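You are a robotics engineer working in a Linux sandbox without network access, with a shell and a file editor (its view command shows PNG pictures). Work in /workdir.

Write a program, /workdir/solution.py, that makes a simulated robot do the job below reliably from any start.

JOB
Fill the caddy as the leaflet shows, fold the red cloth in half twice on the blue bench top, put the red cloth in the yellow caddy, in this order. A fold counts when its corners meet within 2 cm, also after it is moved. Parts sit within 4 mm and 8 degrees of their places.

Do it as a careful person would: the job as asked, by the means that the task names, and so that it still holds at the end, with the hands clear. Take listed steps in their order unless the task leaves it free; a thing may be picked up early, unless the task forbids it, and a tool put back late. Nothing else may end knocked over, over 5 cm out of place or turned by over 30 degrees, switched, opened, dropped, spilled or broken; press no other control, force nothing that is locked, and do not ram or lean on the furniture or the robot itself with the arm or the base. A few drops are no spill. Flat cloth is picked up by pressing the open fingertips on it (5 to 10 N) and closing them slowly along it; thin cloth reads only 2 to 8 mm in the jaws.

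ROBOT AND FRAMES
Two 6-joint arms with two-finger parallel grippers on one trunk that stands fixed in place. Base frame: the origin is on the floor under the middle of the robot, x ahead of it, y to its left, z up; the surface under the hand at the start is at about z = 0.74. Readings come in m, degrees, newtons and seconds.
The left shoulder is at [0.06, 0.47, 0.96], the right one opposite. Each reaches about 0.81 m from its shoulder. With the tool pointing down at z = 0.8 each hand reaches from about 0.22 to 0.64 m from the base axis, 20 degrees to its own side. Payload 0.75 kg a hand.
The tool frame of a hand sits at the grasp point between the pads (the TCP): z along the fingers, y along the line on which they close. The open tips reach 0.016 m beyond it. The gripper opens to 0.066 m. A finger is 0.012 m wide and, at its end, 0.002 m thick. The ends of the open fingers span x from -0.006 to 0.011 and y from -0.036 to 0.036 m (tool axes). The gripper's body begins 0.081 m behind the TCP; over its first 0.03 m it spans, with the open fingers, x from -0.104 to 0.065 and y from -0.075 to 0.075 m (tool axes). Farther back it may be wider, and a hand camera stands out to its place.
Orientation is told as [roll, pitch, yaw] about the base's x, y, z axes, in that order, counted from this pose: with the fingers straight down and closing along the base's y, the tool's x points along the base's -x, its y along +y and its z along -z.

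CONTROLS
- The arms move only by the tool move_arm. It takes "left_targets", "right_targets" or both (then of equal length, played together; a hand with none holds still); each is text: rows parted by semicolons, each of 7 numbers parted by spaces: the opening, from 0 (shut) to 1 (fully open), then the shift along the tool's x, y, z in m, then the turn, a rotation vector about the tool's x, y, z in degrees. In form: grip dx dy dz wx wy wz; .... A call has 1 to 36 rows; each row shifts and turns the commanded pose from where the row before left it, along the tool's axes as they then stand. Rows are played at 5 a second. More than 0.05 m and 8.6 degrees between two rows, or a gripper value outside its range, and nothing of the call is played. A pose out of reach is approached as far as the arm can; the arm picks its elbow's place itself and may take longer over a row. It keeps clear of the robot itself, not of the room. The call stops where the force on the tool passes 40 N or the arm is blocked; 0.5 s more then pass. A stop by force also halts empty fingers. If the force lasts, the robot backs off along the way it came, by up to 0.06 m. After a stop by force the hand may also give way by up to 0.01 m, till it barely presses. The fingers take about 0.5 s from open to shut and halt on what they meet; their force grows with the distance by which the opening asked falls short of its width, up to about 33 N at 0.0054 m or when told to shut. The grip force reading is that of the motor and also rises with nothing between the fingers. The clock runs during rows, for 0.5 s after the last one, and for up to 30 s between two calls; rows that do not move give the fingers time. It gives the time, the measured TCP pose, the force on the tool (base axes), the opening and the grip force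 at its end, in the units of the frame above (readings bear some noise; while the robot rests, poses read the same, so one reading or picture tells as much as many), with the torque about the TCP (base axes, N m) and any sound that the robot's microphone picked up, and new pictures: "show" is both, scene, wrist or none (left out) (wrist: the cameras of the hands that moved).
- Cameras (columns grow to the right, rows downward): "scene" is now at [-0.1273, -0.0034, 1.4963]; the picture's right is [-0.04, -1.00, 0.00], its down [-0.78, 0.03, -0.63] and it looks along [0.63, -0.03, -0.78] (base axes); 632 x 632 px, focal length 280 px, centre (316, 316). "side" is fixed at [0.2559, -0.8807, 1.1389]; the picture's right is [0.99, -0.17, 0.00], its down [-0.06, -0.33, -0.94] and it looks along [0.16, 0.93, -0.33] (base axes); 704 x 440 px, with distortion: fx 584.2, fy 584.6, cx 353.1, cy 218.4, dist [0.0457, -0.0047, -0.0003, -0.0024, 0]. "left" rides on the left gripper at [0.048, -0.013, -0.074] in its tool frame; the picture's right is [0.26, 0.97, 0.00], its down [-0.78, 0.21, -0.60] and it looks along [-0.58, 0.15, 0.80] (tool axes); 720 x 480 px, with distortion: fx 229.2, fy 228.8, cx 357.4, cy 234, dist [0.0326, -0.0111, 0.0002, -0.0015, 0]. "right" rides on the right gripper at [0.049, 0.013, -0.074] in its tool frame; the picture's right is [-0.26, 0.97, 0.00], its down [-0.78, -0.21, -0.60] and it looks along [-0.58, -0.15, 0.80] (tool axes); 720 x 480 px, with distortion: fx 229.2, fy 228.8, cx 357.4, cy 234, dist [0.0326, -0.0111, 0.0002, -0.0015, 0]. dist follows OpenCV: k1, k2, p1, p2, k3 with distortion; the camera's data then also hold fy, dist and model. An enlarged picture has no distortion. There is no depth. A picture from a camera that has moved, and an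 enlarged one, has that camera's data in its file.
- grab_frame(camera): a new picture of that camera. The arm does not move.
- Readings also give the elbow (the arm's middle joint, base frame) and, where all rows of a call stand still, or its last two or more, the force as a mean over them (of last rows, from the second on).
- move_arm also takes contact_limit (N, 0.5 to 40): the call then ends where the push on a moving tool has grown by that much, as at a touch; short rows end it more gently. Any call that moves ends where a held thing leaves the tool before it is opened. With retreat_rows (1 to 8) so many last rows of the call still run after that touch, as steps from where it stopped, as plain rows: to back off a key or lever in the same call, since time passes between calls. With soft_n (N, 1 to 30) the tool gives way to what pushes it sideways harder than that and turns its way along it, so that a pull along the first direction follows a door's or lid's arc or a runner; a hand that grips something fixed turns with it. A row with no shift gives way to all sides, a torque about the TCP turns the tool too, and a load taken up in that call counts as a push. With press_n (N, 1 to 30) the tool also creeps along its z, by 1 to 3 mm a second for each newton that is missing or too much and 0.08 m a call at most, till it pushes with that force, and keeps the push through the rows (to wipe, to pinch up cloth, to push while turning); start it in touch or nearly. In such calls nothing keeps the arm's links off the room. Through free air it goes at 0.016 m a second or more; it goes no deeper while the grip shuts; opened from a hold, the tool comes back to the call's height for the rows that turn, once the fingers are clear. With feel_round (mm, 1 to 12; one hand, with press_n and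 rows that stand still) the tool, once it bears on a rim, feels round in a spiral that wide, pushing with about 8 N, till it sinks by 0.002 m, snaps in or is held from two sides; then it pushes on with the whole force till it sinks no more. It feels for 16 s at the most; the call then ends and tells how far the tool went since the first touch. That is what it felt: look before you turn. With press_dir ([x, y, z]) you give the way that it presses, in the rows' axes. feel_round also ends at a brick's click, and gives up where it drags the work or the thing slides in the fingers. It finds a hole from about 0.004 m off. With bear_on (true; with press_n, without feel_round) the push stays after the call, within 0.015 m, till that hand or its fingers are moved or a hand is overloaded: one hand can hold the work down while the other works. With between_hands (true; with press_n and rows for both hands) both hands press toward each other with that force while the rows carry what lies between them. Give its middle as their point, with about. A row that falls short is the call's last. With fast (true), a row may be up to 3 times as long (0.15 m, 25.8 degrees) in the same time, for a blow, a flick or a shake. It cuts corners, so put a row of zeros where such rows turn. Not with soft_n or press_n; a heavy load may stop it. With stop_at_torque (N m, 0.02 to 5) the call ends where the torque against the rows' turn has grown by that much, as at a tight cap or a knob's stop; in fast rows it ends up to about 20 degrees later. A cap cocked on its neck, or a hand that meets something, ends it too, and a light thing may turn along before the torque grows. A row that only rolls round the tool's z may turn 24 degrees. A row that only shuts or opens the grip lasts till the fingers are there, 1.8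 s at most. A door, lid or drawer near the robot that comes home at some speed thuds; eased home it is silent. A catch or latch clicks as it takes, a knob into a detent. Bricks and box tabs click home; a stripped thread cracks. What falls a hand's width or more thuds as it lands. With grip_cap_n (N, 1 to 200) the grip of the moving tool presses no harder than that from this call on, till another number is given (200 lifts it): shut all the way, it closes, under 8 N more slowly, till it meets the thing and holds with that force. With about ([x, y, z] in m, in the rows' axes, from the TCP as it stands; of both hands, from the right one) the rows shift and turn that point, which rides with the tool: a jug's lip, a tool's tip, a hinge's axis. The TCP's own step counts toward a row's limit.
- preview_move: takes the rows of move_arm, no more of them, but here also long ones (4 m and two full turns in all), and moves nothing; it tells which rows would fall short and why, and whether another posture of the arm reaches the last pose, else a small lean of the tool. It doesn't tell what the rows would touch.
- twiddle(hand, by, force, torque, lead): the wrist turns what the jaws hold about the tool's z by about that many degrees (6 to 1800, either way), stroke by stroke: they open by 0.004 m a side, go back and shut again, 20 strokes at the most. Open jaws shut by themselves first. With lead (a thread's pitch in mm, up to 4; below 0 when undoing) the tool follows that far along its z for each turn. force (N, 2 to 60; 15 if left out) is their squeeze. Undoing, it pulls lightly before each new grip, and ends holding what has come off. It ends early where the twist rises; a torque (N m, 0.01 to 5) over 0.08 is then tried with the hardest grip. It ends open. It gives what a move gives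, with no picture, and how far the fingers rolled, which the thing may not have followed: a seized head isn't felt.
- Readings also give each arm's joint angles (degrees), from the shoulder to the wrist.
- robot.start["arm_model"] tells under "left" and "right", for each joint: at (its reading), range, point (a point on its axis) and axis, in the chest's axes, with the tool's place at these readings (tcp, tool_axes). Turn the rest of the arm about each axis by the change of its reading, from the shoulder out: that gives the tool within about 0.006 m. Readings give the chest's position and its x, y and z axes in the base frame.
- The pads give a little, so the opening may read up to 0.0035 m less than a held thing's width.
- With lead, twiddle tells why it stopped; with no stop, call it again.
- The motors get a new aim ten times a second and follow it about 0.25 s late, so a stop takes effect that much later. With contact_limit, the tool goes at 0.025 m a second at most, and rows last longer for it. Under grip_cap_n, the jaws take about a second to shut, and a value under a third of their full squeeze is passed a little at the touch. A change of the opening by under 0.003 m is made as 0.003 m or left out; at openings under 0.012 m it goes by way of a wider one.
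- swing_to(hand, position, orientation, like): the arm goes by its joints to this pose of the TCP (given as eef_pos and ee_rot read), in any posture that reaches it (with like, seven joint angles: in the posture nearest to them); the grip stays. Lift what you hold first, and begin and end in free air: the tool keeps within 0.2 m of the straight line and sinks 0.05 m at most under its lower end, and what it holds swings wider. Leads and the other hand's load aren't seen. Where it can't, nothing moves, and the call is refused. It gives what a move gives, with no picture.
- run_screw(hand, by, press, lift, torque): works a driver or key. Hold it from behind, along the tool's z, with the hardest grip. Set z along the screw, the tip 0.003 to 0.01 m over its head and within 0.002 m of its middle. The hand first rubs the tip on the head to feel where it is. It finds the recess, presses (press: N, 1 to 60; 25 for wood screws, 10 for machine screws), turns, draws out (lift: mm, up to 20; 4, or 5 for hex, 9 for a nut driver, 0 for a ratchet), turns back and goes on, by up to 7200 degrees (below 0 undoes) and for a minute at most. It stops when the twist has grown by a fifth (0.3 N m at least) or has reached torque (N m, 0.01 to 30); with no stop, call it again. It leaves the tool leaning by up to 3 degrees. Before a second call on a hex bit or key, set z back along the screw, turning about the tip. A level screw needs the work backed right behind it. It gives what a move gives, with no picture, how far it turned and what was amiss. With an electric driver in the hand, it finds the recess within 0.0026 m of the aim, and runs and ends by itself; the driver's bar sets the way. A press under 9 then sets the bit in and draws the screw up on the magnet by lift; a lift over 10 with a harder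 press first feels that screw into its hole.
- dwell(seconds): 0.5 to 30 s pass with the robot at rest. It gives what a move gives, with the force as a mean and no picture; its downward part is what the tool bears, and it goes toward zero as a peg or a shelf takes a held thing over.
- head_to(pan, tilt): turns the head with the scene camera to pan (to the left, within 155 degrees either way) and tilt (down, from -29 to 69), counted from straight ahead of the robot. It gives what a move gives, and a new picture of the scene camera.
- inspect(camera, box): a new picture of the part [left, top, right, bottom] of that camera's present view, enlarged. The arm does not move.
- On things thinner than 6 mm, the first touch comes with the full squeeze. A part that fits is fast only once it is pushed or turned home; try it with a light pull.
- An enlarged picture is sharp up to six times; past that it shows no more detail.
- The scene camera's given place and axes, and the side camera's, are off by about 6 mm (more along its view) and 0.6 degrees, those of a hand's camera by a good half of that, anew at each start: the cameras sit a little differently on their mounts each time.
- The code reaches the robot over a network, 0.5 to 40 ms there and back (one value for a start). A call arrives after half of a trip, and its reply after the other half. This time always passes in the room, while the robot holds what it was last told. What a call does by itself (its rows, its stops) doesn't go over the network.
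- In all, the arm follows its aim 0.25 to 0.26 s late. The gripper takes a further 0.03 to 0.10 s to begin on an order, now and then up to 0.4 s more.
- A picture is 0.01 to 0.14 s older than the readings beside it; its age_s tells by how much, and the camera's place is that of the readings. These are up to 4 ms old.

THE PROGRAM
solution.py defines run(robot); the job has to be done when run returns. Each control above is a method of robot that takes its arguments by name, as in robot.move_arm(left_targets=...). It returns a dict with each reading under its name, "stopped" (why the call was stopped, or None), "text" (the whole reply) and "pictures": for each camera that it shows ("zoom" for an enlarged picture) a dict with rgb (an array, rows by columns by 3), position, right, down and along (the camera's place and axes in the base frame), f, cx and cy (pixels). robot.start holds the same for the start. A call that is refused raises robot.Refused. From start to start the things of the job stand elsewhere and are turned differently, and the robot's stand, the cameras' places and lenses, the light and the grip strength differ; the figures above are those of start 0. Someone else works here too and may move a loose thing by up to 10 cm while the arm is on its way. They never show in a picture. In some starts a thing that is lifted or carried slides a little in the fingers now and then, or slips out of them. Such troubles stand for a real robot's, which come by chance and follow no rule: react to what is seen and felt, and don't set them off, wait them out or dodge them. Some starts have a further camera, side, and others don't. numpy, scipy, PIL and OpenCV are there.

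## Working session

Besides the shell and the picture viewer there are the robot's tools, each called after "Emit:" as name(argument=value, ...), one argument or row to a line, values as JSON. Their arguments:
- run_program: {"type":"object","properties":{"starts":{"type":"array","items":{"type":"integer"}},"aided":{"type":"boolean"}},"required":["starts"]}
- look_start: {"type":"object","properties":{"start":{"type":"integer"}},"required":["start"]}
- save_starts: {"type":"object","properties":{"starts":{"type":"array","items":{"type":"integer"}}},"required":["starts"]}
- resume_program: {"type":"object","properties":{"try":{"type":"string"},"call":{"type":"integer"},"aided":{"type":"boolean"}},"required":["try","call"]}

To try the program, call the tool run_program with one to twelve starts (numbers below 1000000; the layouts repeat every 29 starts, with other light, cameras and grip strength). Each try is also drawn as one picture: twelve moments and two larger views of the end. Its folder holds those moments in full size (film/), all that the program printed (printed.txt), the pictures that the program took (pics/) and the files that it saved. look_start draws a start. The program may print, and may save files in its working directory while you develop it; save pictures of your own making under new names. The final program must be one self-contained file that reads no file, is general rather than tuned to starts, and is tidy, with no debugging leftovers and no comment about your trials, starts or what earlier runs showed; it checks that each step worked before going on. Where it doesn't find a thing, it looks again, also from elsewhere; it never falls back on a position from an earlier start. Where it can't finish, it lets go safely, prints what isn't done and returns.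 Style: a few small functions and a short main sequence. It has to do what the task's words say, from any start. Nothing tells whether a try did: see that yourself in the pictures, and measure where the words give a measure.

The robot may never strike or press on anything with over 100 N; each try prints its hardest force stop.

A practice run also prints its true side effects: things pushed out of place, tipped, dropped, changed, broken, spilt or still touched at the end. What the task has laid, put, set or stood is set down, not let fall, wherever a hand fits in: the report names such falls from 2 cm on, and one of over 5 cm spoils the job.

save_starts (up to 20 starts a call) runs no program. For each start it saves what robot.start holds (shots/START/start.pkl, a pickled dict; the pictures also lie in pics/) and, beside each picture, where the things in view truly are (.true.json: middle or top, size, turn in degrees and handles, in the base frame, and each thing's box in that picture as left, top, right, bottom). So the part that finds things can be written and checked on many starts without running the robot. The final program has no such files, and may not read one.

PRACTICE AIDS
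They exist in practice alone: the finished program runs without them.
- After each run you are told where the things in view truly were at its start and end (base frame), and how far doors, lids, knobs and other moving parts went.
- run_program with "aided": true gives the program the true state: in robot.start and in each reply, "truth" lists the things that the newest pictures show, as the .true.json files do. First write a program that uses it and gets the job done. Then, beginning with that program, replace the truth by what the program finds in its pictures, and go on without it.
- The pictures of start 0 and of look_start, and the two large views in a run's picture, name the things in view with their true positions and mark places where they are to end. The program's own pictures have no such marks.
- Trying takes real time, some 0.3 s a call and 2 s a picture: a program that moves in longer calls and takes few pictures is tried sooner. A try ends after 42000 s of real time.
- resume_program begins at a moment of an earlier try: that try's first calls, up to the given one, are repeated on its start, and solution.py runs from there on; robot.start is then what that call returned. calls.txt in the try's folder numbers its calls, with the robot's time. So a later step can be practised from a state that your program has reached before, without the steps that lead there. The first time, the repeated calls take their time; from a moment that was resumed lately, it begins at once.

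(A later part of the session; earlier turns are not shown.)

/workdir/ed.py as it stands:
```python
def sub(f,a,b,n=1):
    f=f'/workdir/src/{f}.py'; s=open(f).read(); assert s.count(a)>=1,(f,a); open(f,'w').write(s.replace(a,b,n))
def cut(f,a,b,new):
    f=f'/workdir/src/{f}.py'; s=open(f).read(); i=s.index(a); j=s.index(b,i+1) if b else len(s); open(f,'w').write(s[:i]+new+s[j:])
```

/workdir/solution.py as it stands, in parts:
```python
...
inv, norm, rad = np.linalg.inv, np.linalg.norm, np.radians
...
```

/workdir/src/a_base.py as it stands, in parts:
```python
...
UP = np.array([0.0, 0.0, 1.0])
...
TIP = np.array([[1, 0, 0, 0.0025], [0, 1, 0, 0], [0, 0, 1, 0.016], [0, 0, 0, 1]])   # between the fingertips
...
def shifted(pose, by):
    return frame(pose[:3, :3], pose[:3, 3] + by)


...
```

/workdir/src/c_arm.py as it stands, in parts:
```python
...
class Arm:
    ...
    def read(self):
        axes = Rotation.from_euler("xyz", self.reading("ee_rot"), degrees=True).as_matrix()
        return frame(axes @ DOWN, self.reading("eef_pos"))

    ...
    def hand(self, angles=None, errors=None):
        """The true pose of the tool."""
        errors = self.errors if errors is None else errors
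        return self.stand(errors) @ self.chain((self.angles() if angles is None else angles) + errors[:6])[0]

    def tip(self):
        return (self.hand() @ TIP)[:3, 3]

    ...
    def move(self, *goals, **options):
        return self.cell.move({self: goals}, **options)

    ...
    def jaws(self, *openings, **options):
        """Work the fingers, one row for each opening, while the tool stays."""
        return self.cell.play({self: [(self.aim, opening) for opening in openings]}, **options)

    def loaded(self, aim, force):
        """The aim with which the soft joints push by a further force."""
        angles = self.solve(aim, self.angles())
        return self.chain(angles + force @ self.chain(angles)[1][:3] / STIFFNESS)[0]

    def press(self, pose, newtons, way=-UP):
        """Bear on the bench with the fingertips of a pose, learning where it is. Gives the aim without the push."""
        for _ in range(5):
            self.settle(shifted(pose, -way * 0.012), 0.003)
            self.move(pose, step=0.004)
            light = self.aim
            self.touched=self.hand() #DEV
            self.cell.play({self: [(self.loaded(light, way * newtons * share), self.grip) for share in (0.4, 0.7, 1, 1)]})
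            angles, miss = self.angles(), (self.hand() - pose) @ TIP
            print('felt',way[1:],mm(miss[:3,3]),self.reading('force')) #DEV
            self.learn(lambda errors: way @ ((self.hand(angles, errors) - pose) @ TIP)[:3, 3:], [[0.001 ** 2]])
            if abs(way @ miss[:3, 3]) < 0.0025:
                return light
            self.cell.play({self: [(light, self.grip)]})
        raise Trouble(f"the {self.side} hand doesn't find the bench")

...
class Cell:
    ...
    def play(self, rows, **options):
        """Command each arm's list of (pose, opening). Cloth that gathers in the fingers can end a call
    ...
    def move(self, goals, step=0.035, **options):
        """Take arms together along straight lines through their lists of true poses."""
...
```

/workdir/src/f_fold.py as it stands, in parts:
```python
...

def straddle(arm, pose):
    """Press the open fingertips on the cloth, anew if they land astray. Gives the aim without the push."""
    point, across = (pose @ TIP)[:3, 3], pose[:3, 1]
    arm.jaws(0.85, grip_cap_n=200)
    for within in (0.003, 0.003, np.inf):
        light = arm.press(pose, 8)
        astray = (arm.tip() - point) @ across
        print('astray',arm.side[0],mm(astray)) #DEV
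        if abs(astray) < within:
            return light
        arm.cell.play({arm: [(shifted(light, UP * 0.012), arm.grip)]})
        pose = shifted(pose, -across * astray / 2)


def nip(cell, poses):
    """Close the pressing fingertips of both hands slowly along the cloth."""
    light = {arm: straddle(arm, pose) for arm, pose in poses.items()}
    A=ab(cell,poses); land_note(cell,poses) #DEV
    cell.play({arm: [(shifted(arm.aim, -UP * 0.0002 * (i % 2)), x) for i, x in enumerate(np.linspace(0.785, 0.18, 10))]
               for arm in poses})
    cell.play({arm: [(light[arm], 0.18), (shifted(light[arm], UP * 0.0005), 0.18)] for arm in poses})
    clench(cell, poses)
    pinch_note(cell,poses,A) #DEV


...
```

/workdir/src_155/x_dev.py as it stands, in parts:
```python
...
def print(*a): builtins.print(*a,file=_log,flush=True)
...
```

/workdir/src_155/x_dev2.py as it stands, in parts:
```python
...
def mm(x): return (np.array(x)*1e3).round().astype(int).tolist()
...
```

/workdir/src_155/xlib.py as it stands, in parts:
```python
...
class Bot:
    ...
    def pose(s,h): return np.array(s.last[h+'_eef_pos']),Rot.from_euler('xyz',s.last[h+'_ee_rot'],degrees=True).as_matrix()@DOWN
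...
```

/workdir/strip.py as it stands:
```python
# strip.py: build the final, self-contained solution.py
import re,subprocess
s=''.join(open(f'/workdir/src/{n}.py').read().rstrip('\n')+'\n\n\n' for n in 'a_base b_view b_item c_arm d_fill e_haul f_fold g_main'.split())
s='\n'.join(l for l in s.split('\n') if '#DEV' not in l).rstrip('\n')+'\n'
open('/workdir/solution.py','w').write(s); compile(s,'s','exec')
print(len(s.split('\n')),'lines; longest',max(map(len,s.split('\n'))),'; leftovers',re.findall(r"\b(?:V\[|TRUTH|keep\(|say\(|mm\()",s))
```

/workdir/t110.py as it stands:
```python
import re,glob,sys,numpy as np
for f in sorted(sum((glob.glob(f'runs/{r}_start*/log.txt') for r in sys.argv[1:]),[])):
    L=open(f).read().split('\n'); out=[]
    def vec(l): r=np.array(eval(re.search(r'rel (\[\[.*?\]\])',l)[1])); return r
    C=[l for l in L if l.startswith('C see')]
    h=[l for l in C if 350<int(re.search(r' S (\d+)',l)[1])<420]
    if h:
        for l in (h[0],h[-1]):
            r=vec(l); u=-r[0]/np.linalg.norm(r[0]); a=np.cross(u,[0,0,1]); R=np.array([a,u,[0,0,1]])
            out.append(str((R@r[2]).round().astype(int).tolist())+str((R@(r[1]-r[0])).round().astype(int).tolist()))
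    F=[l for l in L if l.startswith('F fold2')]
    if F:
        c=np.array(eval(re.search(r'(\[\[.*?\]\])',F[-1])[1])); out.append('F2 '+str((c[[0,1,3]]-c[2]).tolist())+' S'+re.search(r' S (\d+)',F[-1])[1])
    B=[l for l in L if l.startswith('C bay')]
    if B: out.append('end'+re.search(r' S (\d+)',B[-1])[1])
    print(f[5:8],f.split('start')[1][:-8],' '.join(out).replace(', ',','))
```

```bash
cd /workdir && python3 t110.py 157; for r in runs/157_start*; do echo "$r $(grep -E '^C (laid|prepat|pat|in|bay) ' $r/log.txt | sed -E 's/^C ([a-z0-9]+) .* S ([0-9]+) pairs.*/\1:\2/' | tr '\n' ' ') $(grep -E 'trying again|Stopped|job is done' $r/log.txt | cut -c1-60 | tr '\n' '|')"; done; grep -B3 -A3 "STOP.*limit" runs/157_start323/log.txt | cut -c1-200; grep -n "Halt" src/[a-g]_*.py
```

```text
157 323 [4,-10,1][4,-8,1] [5,-8,9][4,-8,1] F2 [[0,-5,7],[5,-1,4],[3,-9,2]] S10 end12
157 349 [-17,-4,2][3,0,2] [-17,0,8][3,0,2] F2 [[11,-4,2],[-8,-4,3],[3,0,2]] S19 end20
157 350 [4,-11,1][6,-10,1] [3,-7,12][6,-10,1] F2 [[5,-7,6],[9,-5,4],[6,-10,2]] S12 end15
157 351 [4,-13,2][3,-14,0] [4,-9,12][3,-13,1] F2 [[-2,-12,9],[0,-5,3],[3,-14,1]] S15 end13
157 353 [5,-14,2][-9,-12,1] [5,-11,13][-10,-13,2] F2 [[-5,-17,4],[1,-6,3],[-8,-15,2]] S18 end20
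157 354 [4,-11,1][6,-11,1] [5,-8,12][6,-11,1] F2 [[5,-8,9],[8,-3,4],[5,-11,1]] S13 end12
157 355 [4,-12,1][7,-11,1] [5,-8,13][6,-12,1] F2 [[5,-4,5],[8,-1,4],[6,-12,1]] S13 end13
157 356 [4,-14,2][-4,-13,0] [4,-10,12][-4,-12,0] F2 [[-7,-9,9],[-2,-2,4],[-4,-13,1]] S14 end15
157 357 [2,-11,1][3,-10,1] [1,-7,12][3,-11,1] F2 [[4,-6,9],[5,-1,4],[3,-11,1]] S12 end11
157 358 [8,-12,1][5,-12,1] [8,-8,12][4,-12,1] F2 [[-5,-4,5],[3,-1,4],[4,-13,1]] S14 end16
157 359 [4,-12,1][4,-11,1] [4,-3,18][4,-11,1] F2 [[4,-8,5],[5,-5,4],[4,-11,2]] S12 end13
157 360 [3,-13,2][-2,-13,0] [5,-6,20][-2,-13,0] F2 [[-1,-10,5],[0,-3,4],[-1,-12,1]] S12 end13
runs/157_start323 laid:11 prepat:11 pat:11 in:12 bay:12 bay:12  stopped in row 4 (left hand): the force on the tool passed i|The job is done.|
runs/157_start349 laid:20 prepat:20 pat:20 in:20 bay:20 bay:20  The job is done.|
runs/157_start350 laid:13 prepat:10 pat:10 in:10 bay:10 bay:15  The job is done.|
runs/157_start351 laid:14 prepat:18 pat:13 in:13 bay:13 bay:13  The job is done.|
runs/157_start353 laid:20 prepat:20 pat:20 in:20 bay:20 bay:20  The job is done.|
runs/157_start354 laid:13 prepat:11 pat:10 in:11 bay:11 bay:12  The job is done.|
runs/157_start355 laid:14 prepat:13 pat:13 in:13 bay:13 bay:13  The job is done.|
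runs/157_start356 laid:13 prepat:20 pat:16 in:18 bay:18 bay:15  The job is done.|
runs/157_start357 laid:14 prepat:10 pat:10 in:10 bay:10 bay:11  The job is done.|
runs/157_start358 laid:13 prepat:12 pat:12 in:12 bay:12 bay:16  The job is done.|
runs/157_start359 laid:13 prepat:11 pat:11 in:12 bay:12 bay:13  The job is done.|
runs/157_start360 laid:13 prepat:12 pat:12 in:12 bay:12 bay:13  The job is done.|
  seen [[1, -5], [2, 0], [14, 10], [10, 7]] box-own [-6, 2] [-7, -181] size [170, 183] 0
brink 0.9225
felt [-0. -1.] [-2, 4, 1] [1.0, -2.6, 10.6]
STOP 806.4 stopped in row 4 (left hand): the force on the tool passed its limit at 40 N (the readings [([0.3311, 0.9381, 0.7397], [-1.8, -7.3, 2.3])]
stopped in row 4 (left hand): the force on the tool passed its limit at 40 N (the readings are from after the stop); the commanded pose is now the measured one; trying again
C see 815.5 [354, 760, 8] rel [[0, -5, -7], [-4, 4, -5], [-5, -5, -3]] S 10 pairs 8 10 0.775 0.27 
  seen [[1, -5], [2, 0], [14, 10], [10, 7]] box-own [-6, 2] [-7, -181] size [170, 183] 0
src/a_base.py:34:class Halt(Trouble):
src/c_arm.py:340:                raise Halt(stop)
```

```bash
cd /workdir && grep -n "touched" src/*.py | grep -v "^src/[a-w][0-9]" | cut -c1-120; python3 - <<'E'
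from ed import *
sub('c_arm','''            self.move(pose, step=0.004)
            light = self.aim
            self.touched=self.hand() #DEV
            self.cell.play({self: [(self.loaded(light, way * newtons * share), self.grip) for share in (0.4, 0.7, 1, 1)]})
''','''            with contextlib.suppress(Halt):     # a stop by force is a touch too
                self.move(pose, step=0.004)
                light = self.aim
                self.cell.play({self: [(self.loaded(light, way * newtons * share), self.grip) for share in (0.4, 0.7, 1, 1)]})
''')
sub('c_arm','''            if abs(way @ miss[:3, 3]) < 0.0025:
                return light
''','''            if self.stopped:
                continue
            if abs(way @ miss[:3, 3]) < 0.0025:
                return light
''')
E
sed -n '/def press(self/,/def creep/p' src/c_arm.py; grep -E "^(Q |kinks|drawn|ridges|L )" runs/157_start349/log.txt runs/157_start353/log.txt | cut -d: -f2- | cut -c1-200; python3 strip.py; grep -n "V\.get\|#DEV\|truth" solution.py; python3 -m pyflakes solution.py 2>&1 | head
```

```text
src/c_arm.py:172:            self.touched=self.hand() #DEV
src/d_fill.py:261:    at the height of the hole's mouth. Gives the height that is left, and the aim at which it barely t
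    def press(self, pose, newtons, way=-UP):
        """Bear on the bench with the fingertips of a pose, learning where it is. Gives the aim without the push."""
        for _ in range(5):
            self.settle(shifted(pose, -way * 0.012), 0.003)
            with contextlib.suppress(Halt):     # a stop by force is a touch too
                self.move(pose, step=0.004)
                light = self.aim
                self.cell.play({self: [(self.loaded(light, way * newtons * share), self.grip) for share in (0.4, 0.7, 1, 1)]})
            angles, miss = self.angles(), (self.hand() - pose) @ TIP
            print('felt',way[1:],mm(miss[:3,3]),self.reading('force')) #DEV
            self.learn(lambda errors: way @ ((self.hand(angles, errors) - pose) @ TIP)[:3, 3:], [[0.001 ** 2]])
            if self.stopped:
                continue
            if abs(way @ miss[:3, 3]) < 0.0025:
                return light
            self.cell.play({self: [(light, self.grip)]})
        raise Trouble(f"the {self.side} hand doesn't find the bench")

    def creep(self, point, shift):
ridges [31, 31]
ridges [4, 4]
ridges [0, 5]
Q | t6 25 [11, 27] =41 g21 | t10 3 [18, 20] =5 g24
drawn [11, 17]
kinks 1085
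ridges [9, 9]
Q | t6 18 [4, 28] =42 g21 | t10 4 [19, 20] =4 g24
drawn [8, 18]
kinks 1220
ridges [17, 17]
ridges [5, 3]
Q | t6 10 [42, 45] =12 g21 | t16 5 [16, 20] =9 g18
drawn [45, 18]
kinks 839
ridges [25, 2]
Q | t6 9 [15, 27] =21 g18 | t16 9 [18, 21] =12 g21
drawn [39, 17]
kinks 848
ridges [15, 23]
ridges [18, -3]
ridges [14, 9]
ridges [14, 6]
Q | t6 9 [29, 38] =17 g18 | t16 10 [16, 15] =9 g21
drawn [40, 25]
kinks 0
L hang left [33, 33, -122] [30, 28, -105] right [12, 2, -131] [26, 0, -125] pairs 18 15 bend [0.5, 0.49]
L down left [119, 37, -8] [102, 32, -6] right [125, 5, -8] [128, 4, -6] pairs 18 4 bend [0.23, 0.5]
ridges [0, 2]
ridges [0, 2]
Q | t6 2 [20, 24] =6 g19 | t10 6 [22, 19] =4 g21
drawn [21, 17]
kinks 0
L hang left [-1, 22, -128] [13, 6, -124] right [9, -7, -132] [4, -21, -109] pairs 21 27 bend [0.52, 0.6]
L down left [122, 22, -10] [127, 8, -8] right [132, -8, -9] [123, -21, -7] pairs 15 16 bend [0.24, 0.65]
1953 lines; longest 136 ; leftovers []
python3.13: No module named pyflakes
```

```bash
cd /workdir && n=$(grep -n "^Q " runs/157_start349/log.txt | head -1 | cut -d: -f1); sed -n "$((n-24)),$((n+20))p" runs/157_start349/log.txt | cut -c1-170
```

```text
slid l t 408.3 [0.504 0.278 0.757] [-3.  -3.1 -0.8 -0.1  0.3  0. ] F [-13.1, 2.4, 10.5] gap 0.0655 0.0
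C see 413.5 [234, 428, 1] rel [[80, -373, 1], [373, -316, 0], [295, 52, 0]] S 489 pairs 299 298 0.746 1.0 
  seen [[5, 0], [3, 1], [1, -1], [4, -4]] box-own [4, -1] [-1, -1] size [297, 379] 12
ridges [4, 4]
sight left 53 146 [ 1.  -1.2  0.5  0.3  0.3  0.3] True
felt [-0. -1.] [5, -4, 1] [-2.6, 3.4, 10.7]
slid l t 422.8 [0.406 0.034 0.758] [1.7 6.4 0.5 1.  0.3 0.6] F [-9.2, 15.7, 10.2] gap 0.0658 0.6
C see 428.9 [244, 400, 1] rel [[4, -379, 1], [298, -386, 0], [299, -5, 0]] S 488 pairs 299 294 0.743 1.0 
  seen [[4, -1], [3, 1], [0, -2], [2, -2]] box-own [3, -1] [0, 0] size [296, 377] 0
ridges [0, 5]
sight left 109 155 [ 2.2 -1.6  0.9  0.   0.3 -0.1] True
sight right 110 155 [ 0.5 -0.8 -1.8 -0.2  0.3  0.2] True
align [0, 0, 0]
felt [-0. -1.] [4, -2, 0] [-9.5, 0.3, 19.2]
astray l 4
felt [-0. -1.] [-2, -1, 0] [6.1, -2.0, 19.7]
astray l -4
felt [-0. -1.] [3, -1, 0] [-6.1, 1.8, 25.2]
astray l 3
felt [-0. -1.] [0, -1, 1] [-0.6, -0.2, 18.5]
astray r 1
land [(3.9, -1.5, -0.4), (-0.5, -0.6, -0.2)]
STOP 468.9 stopped in row 10 (right hand): the held thing left the tool; the commanded pose is now th [([0.4061, 0.0248, 0.7566], [0.7, 0.2, 3.1])]
STOP 470.4 stopped in row 1 (left hand): the held thing left the tool; the commanded pose is now the  [([0.4112, 0.3837, 0.759], [2.2, 0.3, 4.4])]
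Q | t6 25 [11, 27] =41 g21 | t10 3 [18, 20] =5 g24
drawn [11, 17]
kinks 1085
C see 502.0 [229, 388, 1] rel [[22, -380, 1], [316, -369, 0], [289, 11, 0]] S 486 pairs 289 294 0.749 1.0 
  seen [[5, 0], [3, 1], [0, -1], [3, -3]] box-own [2, -1] [-1, 0] size [291, 380] 3
ridges [9, 9]
sight left 104 157 [ 2.4 -0.3  1.1  0.1  0.3 -0.1] True
sight right 108 157 [ 1.3  0.3  0.4 -0.1  0.2  0.1] True
align [0, 0, 0]
felt [-0. -1.] [-5, 1, 1] [-1.0, 0.8, 14.0]
astray l -5
felt [-0. -1.] [-1, 1, 0] [1.6, -0.4, 21.1]
astray l 1
felt [-0. -1.] [0, 2, 1] [-3.2, -5.1, 14.2]
astray r 0
land [(1.3, 1.1, -0.2), (-0.4, 2.1, -0.3)]
STOP 536.5 stopped in row 10 (right hand): the held thing left the tool; the commanded pose is now th [([0.4082, 0.023, 0.7565], [-0.1, -0.1, 3.3])]
FIRM [(0.0028, 4.9)]
Q | t6 18 [4, 28] =42 g21 | t10 4 [19, 20] =4 g24
drawn [8, 18]
kinks 1220
```

```bash
cd /workdir && cat > t112.py <<'E'
import re,glob,numpy as np
for f in sorted(glob.glob('runs/149_start*/log.txt')+glob.glob('runs/15[0134567]_start*/log.txt')):
    a={'l':[],'r':[]}; n=0; L=open(f).read().split('\n')
    for i,l in enumerate(L):
        if l.startswith('astray'): a[l.split()[1]].append(int(l.split()[2]))
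        if l.startswith('Q '):
            n+=1; k=[x for x in L[i:i+4] if x.startswith('kinks')]; k=int(k[0].split()[1]) if k else -1
            if (n==1 and '155' not in f) and (len(a['l'])>1 or len(a['r'])>1 or k>100): print(f[5:8],f.split('start')[1][:-8],a['l'],a['r'],l[3:].replace(', ',','),'k',k)
            a={'l':[],'r':[]}
E
python3 t112.py; grep -l "^Q " runs/149_start*/log.txt runs/15[013467]_start*/log.txt | wc -l
```

```text
149 289 [4, 0] [0]  t6 11 [23,18] =6 g23 | t6 3 [18,20] =5 g23 k -1
149 304 [5, -5, 2] [1]  t6 55 [24,13] =44 g22 | t6 6 [19,20] =8 g22 k -1
149 305 [2] [-3, -2]  t6 20 [21,21] =20 g20 | t12 -7 [25,17] =-16 g20 k -1
150 319 [-2] [1]  t6 -5 [18,25] =3 g24 | t6 0 [19,19] =1 g24 k 380
150 324 [4, -2] [-2]  t6 6 [19,20] =7 g22 | t10 7 [21,20] =5 g22 k 0
150 326 [3, -5, 0] [-2]  t6 13 [22,16] =6 g22 | t6 5 [20,20] =6 g22 k 0
151 4 [-1] [-3, 1]  t6 -12 [23,21] =-13 g20 | t30 -10 [19,19] =-10 g23 k 0
151 91 [4, -2] [1]  t6 -11 [19,22] =-9 g16 | t28 -5 [18,19] =-4 g24 k 266
153 332 [3, 0] [1]  t6 -1 [21,19] =-3 g19 | t16 -4 [15,21] =2 g24 k 0
153 335 [4, -2] [-2]  t6 1 [21,22] =1 g21 | t6 3 [21,19] =1 g23 k 0
153 338 [5, -4, -1] [0]  t6 8 [23,17] =3 g20 | t6 1 [19,21] =3 g20 k 0
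153 62 [0] [0]  t6 3 [21,21] =3 g18 | t26 4 [17,17] =4 g24 k 478
154 342 [-1] [-4, 3]  t6 0 [21,20] =-1 g26 | t6 -4 [17,22] =0 g23 k 0
154 343 [5, -2, 3, 3, -4] [0, 1]  t6 -11 [18,18] =-12 g21 | t22 -6 [16,18] =-4 g24 k 0
154 344 [3, 0] [-2]  t6 5 [23,16] =-1 g25 | t16 0 [19,20] =1 g22 k 0
154 346 [4, -3, 3] [-2]  t6 9 [11,28] =25 g18 | t14 -4 [23,18] =-9 g22 k 1132
156 299 [6, -4, 2] [-3, 0]  t6 5 [25,15] =-6 g24 | t6 -11 [17,22] =-6 g21 k 0
156 306 [3, 1] [-1]  t6 5 [22,17] =0 g23 | t6 0 [20,19] =0 g23 k 0
157 349 [4, -4, 3] [1]  t6 25 [11,27] =41 g21 | t10 3 [18,20] =5 g24 k 1085
157 350 [3, 2] [1]  t6 -9 [17,20] =-6 g22 | t20 -6 [17,22] =-1 g23 k 0
157 351 [0] [4, -2]  t6 8 [23,22] =6 g20 | t20 9 [24,15] =0 g21 k 0
157 353 [-1] [-3, 4, 1]  t6 2 [20,24] =6 g19 | t10 6 [22,19] =4 g21 k 0
157 354 [4, -1] [-1]  t6 5 [15,26] =15 g21 | t6 4 [20,20] =3 g21 k 0
157 358 [4, 1] [0]  t6 2 [22,18] =-2 g19 | t16 -4 [19,20] =-2 g22 k 0
67
```

```bash
cd /workdir && python3 - <<'E'
from ed import *
cut('f_fold','def straddle(arm, pose):','def nip(cell, poses):','''def straddle(arm, pose):
    """Press the open fingertips on the cloth, anew if they land astray. Gives the aim without the push."""
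    arm.jaws(0.85, grip_cap_n=200)
    for within in (0.003, 0.0045, np.inf):
        light = arm.press(pose, 8)
        astray = (arm.tip() - (pose @ TIP)[:3, 3]) @ pose[:3, 1]
        print('astray',arm.side[0],mm(astray)) #DEV
        if abs(astray) < within:
            return light
        arm.cell.play({arm: [(shifted(light, UP * 0.012), arm.grip)]})


''')
E
ls runs/157_start353/pics | tail -75 | head -60 | tr '\n' ' '; grep -n "inspect" runs/157_start353/calls.txt | tail -42 | head -24 | tr '\n' ' '; grep -nE "^(align|under|F |edge|offset|drift)" runs/157_start353/log.txt | cut -c1-200
```

```text
559_scene.png 560_zoom.json 560_zoom.png 563_left.json 563_left.png 572_scene.json 572_scene.png 573_zoom.json 573_zoom.png 577_zoom.json 577_zoom.png 583_zoom.json 583_zoom.png 585_zoom.json 585_zoom.png 586_scene.json 586_scene.png 587_zoom.json 587_zoom.png 589_zoom.json 589_zoom.png 591_zoom.json 591_zoom.png 594_zoom.json 594_zoom.png 598_zoom.json 598_zoom.png 602_zoom.json 602_zoom.png 603_scene.json 603_scene.png 604_zoom.json 604_zoom.png 606_scene.json 606_scene.png 607_zoom.json 607_zoom.png 610_right.json 610_right.png 621_scene.json 621_scene.png 622_zoom.json 622_zoom.png 624_zoom.json 624_zoom.png 625_zoom.json 625_zoom.png 626_zoom.json 626_zoom.png 627_zoom.json 627_zoom.png 628_zoom.json 628_zoom.png 629_zoom.json 629_zoom.png 630_zoom.json 630_zoom.png 631_zoom.json 631_zoom.png 632_zoom.json 448:448 480.1 s inspect 449:449 480.2 s inspect 453:453 486.8 s inspect 455:455 487.9 s inspect 458:458 490.0 s inspect 472:472 516.1 s inspect 476:476 522.2 s inspect 478:478 524.2 s inspect 480:480 526.6 s inspect 482:482 529.2 s inspect 485:485 534.2 s inspect 498:498 552.5 s inspect 500:500 552.6 s inspect 519:519 574.3 s inspect 532:532 590.6 s inspect 536:536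 594.9 s inspect 542:542 602.8 s inspect 544:544 607.0 s inspect 546:546 608.4 s inspect 548:548 614.9 s inspect 550:550 619.5 s inspect 553:553 623.9 s inspect 557:557 630.6 s inspect 561:561 635.7 s inspect 272:align [-2, 0, 0]
299:edge [  24.1 -373.5    0.1] 0.392
300:F edge [[-12, -1, 1], [-7, -15, 3], [-3, -384, 1], [-12, -396, 2]] d [-2, 382] S 395 0.0658
306:edge [-4.1 -1.6 -0.4] 0.392
307:F edge [[-13, -5, -14], [-8, -15, -1], [-5, -383, 1], [-14, -396, 3]] d [-1, 380] S 391 0.0658
308:align [-2, 1, 0]
309:align [-4, 0, 0]
310:under l t 467.6 [0.388 0.726 0.747] [-0.2 -0.5 -0.2  0.1  0.1 -0.2] F [8.6, 12.3, -7.5] gap 0.0658 0.1
312:F shut [[-19, -4, 14], [-10, -17, 15], [-5, -382, 1], [-13, -395, 3]] d [-5, 378] S 391 0.0026
316:offset [4, 1, 0]
317:drift [0, 0, 0] [3, 0, 0] 0.392
318:F mid [[-13, -345, 66], [-10, -349, 42], [-5, -383, 1], [-13, -395, 3]] d [-3, 42] S 80 0.0024
319:drift [0, 0, 0] [3, 0, 0] 0.392
320:drift [0, 0, 0] [3, -1, 0] 0.392
321:drift [0, 0, 0] [3, -1, 0] 0.392
322:drift [0, 0, 0] [3, -3, 0] 0.392
324:F laid [[-12, -392, 24], [-6, -387, 10], [-5, -383, 1], [-12, -396, 3]] d [-1, 0] S 26 0.0024
325:F fold2 [[-13, -399, 5], [-7, -388, 4], [-8, -382, 1], [-16, -397, 3]] d [2, -4] S 18 0.0267
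354:edge [ -14.1 -203.8    6.2] 0.188
355:F edge [[1, -6, 6], [-3, -17, 4], [-5, -24, 1], [4, -10, 3]] d [-1, 5] S 19 0.0658
361:edge [-3.2 -2.7  0.1] 0.188
362:F edge [[-1, -7, 4], [-5, -18, 5], [-6, -25, -1], [2, -10, -1]] d [-1, 5] S 19 0.0658
363:align [-2, 0, 0]
364:under l t 599.2 [0.375 0.741 0.735] [-1.5 -0.7 -0.8 -0.1 -0.1  0.2] F [-5.8, -9.1, 6.2] gap 0.0658 0.1
366:F shut [[-2, -5, 36], [-4, -16, 31], [-7, -23, 24], [3, -10, 29]] d [-1, 6] S 22 0.004
```

```bash
cd /workdir && python3 strip.py && python3 - <<'E'
import ast,re
s=open('solution.py').read(); t=ast.parse(s)
names=[n.name for n in ast.walk(t) if isinstance(n,(ast.FunctionDef,ast.ClassDef))]+[x.id for n in t.body if isinstance(n,ast.Assign) for g in n.targets for x in ast.walk(g) if isinstance(x,ast.Name)]
print('unused',[n for n in names if len(re.findall(r'\b'+n+r'\b',s))<2])
for f in ast.walk(t):
    if isinstance(f,ast.FunctionDef):
        st={x.id for x in ast.walk(f) if isinstance(x,ast.Name) and isinstance(x.ctx,ast.Store)}|{a.arg for a in f.args.args}; ld={x.id for x in ast.walk(f) if isinstance(x,ast.Name) and isinstance(x.ctx,ast.Load)}
        if st-ld-{'_','self'}: print(f.name,st-ld-{'_','self'})
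import builtins
defined=set(names)|set(dir(builtins))|{x.id for x in ast.walk(t) if isinstance(x,ast.Name) and isinstance(x.ctx,ast.Store)}|{a.arg for a in ast.walk(t) if isinstance(a,ast.arg)}|{'np','cv2','re','collections','contextlib','itertools','Rotation','trouble'}
print('undefined',{x.id for x in ast.walk(t) if isinstance(x,ast.Name)}-defined)
print([l for l in s.split('\n') if 'print(' in l]); print('\n\n\n\n' in s)
E
rm -rf src_158; cp -r src src_158; cp solution.py sol_158.py
cat > sp.py <<'E'
import sys,numpy as np
for a in sys.argv[1:]:
    c=np.array(eval(a)); print(round(1e3*np.linalg.norm(c[:,None]-c,axis=2).max(),1),end=' ')
E
```

```text
1951 lines; longest 136 ; leftovers []
unused ['run']
undefined set()
['            print(f"{trouble}; trying again")', '            print(f"{trouble}; trying again")', '            print(f"{trouble}; trying again")', '        print("The job is done.")', '        print(f"Stopped, because {trouble}. Not done: {\', \'.join(todo)}.")']
False
```

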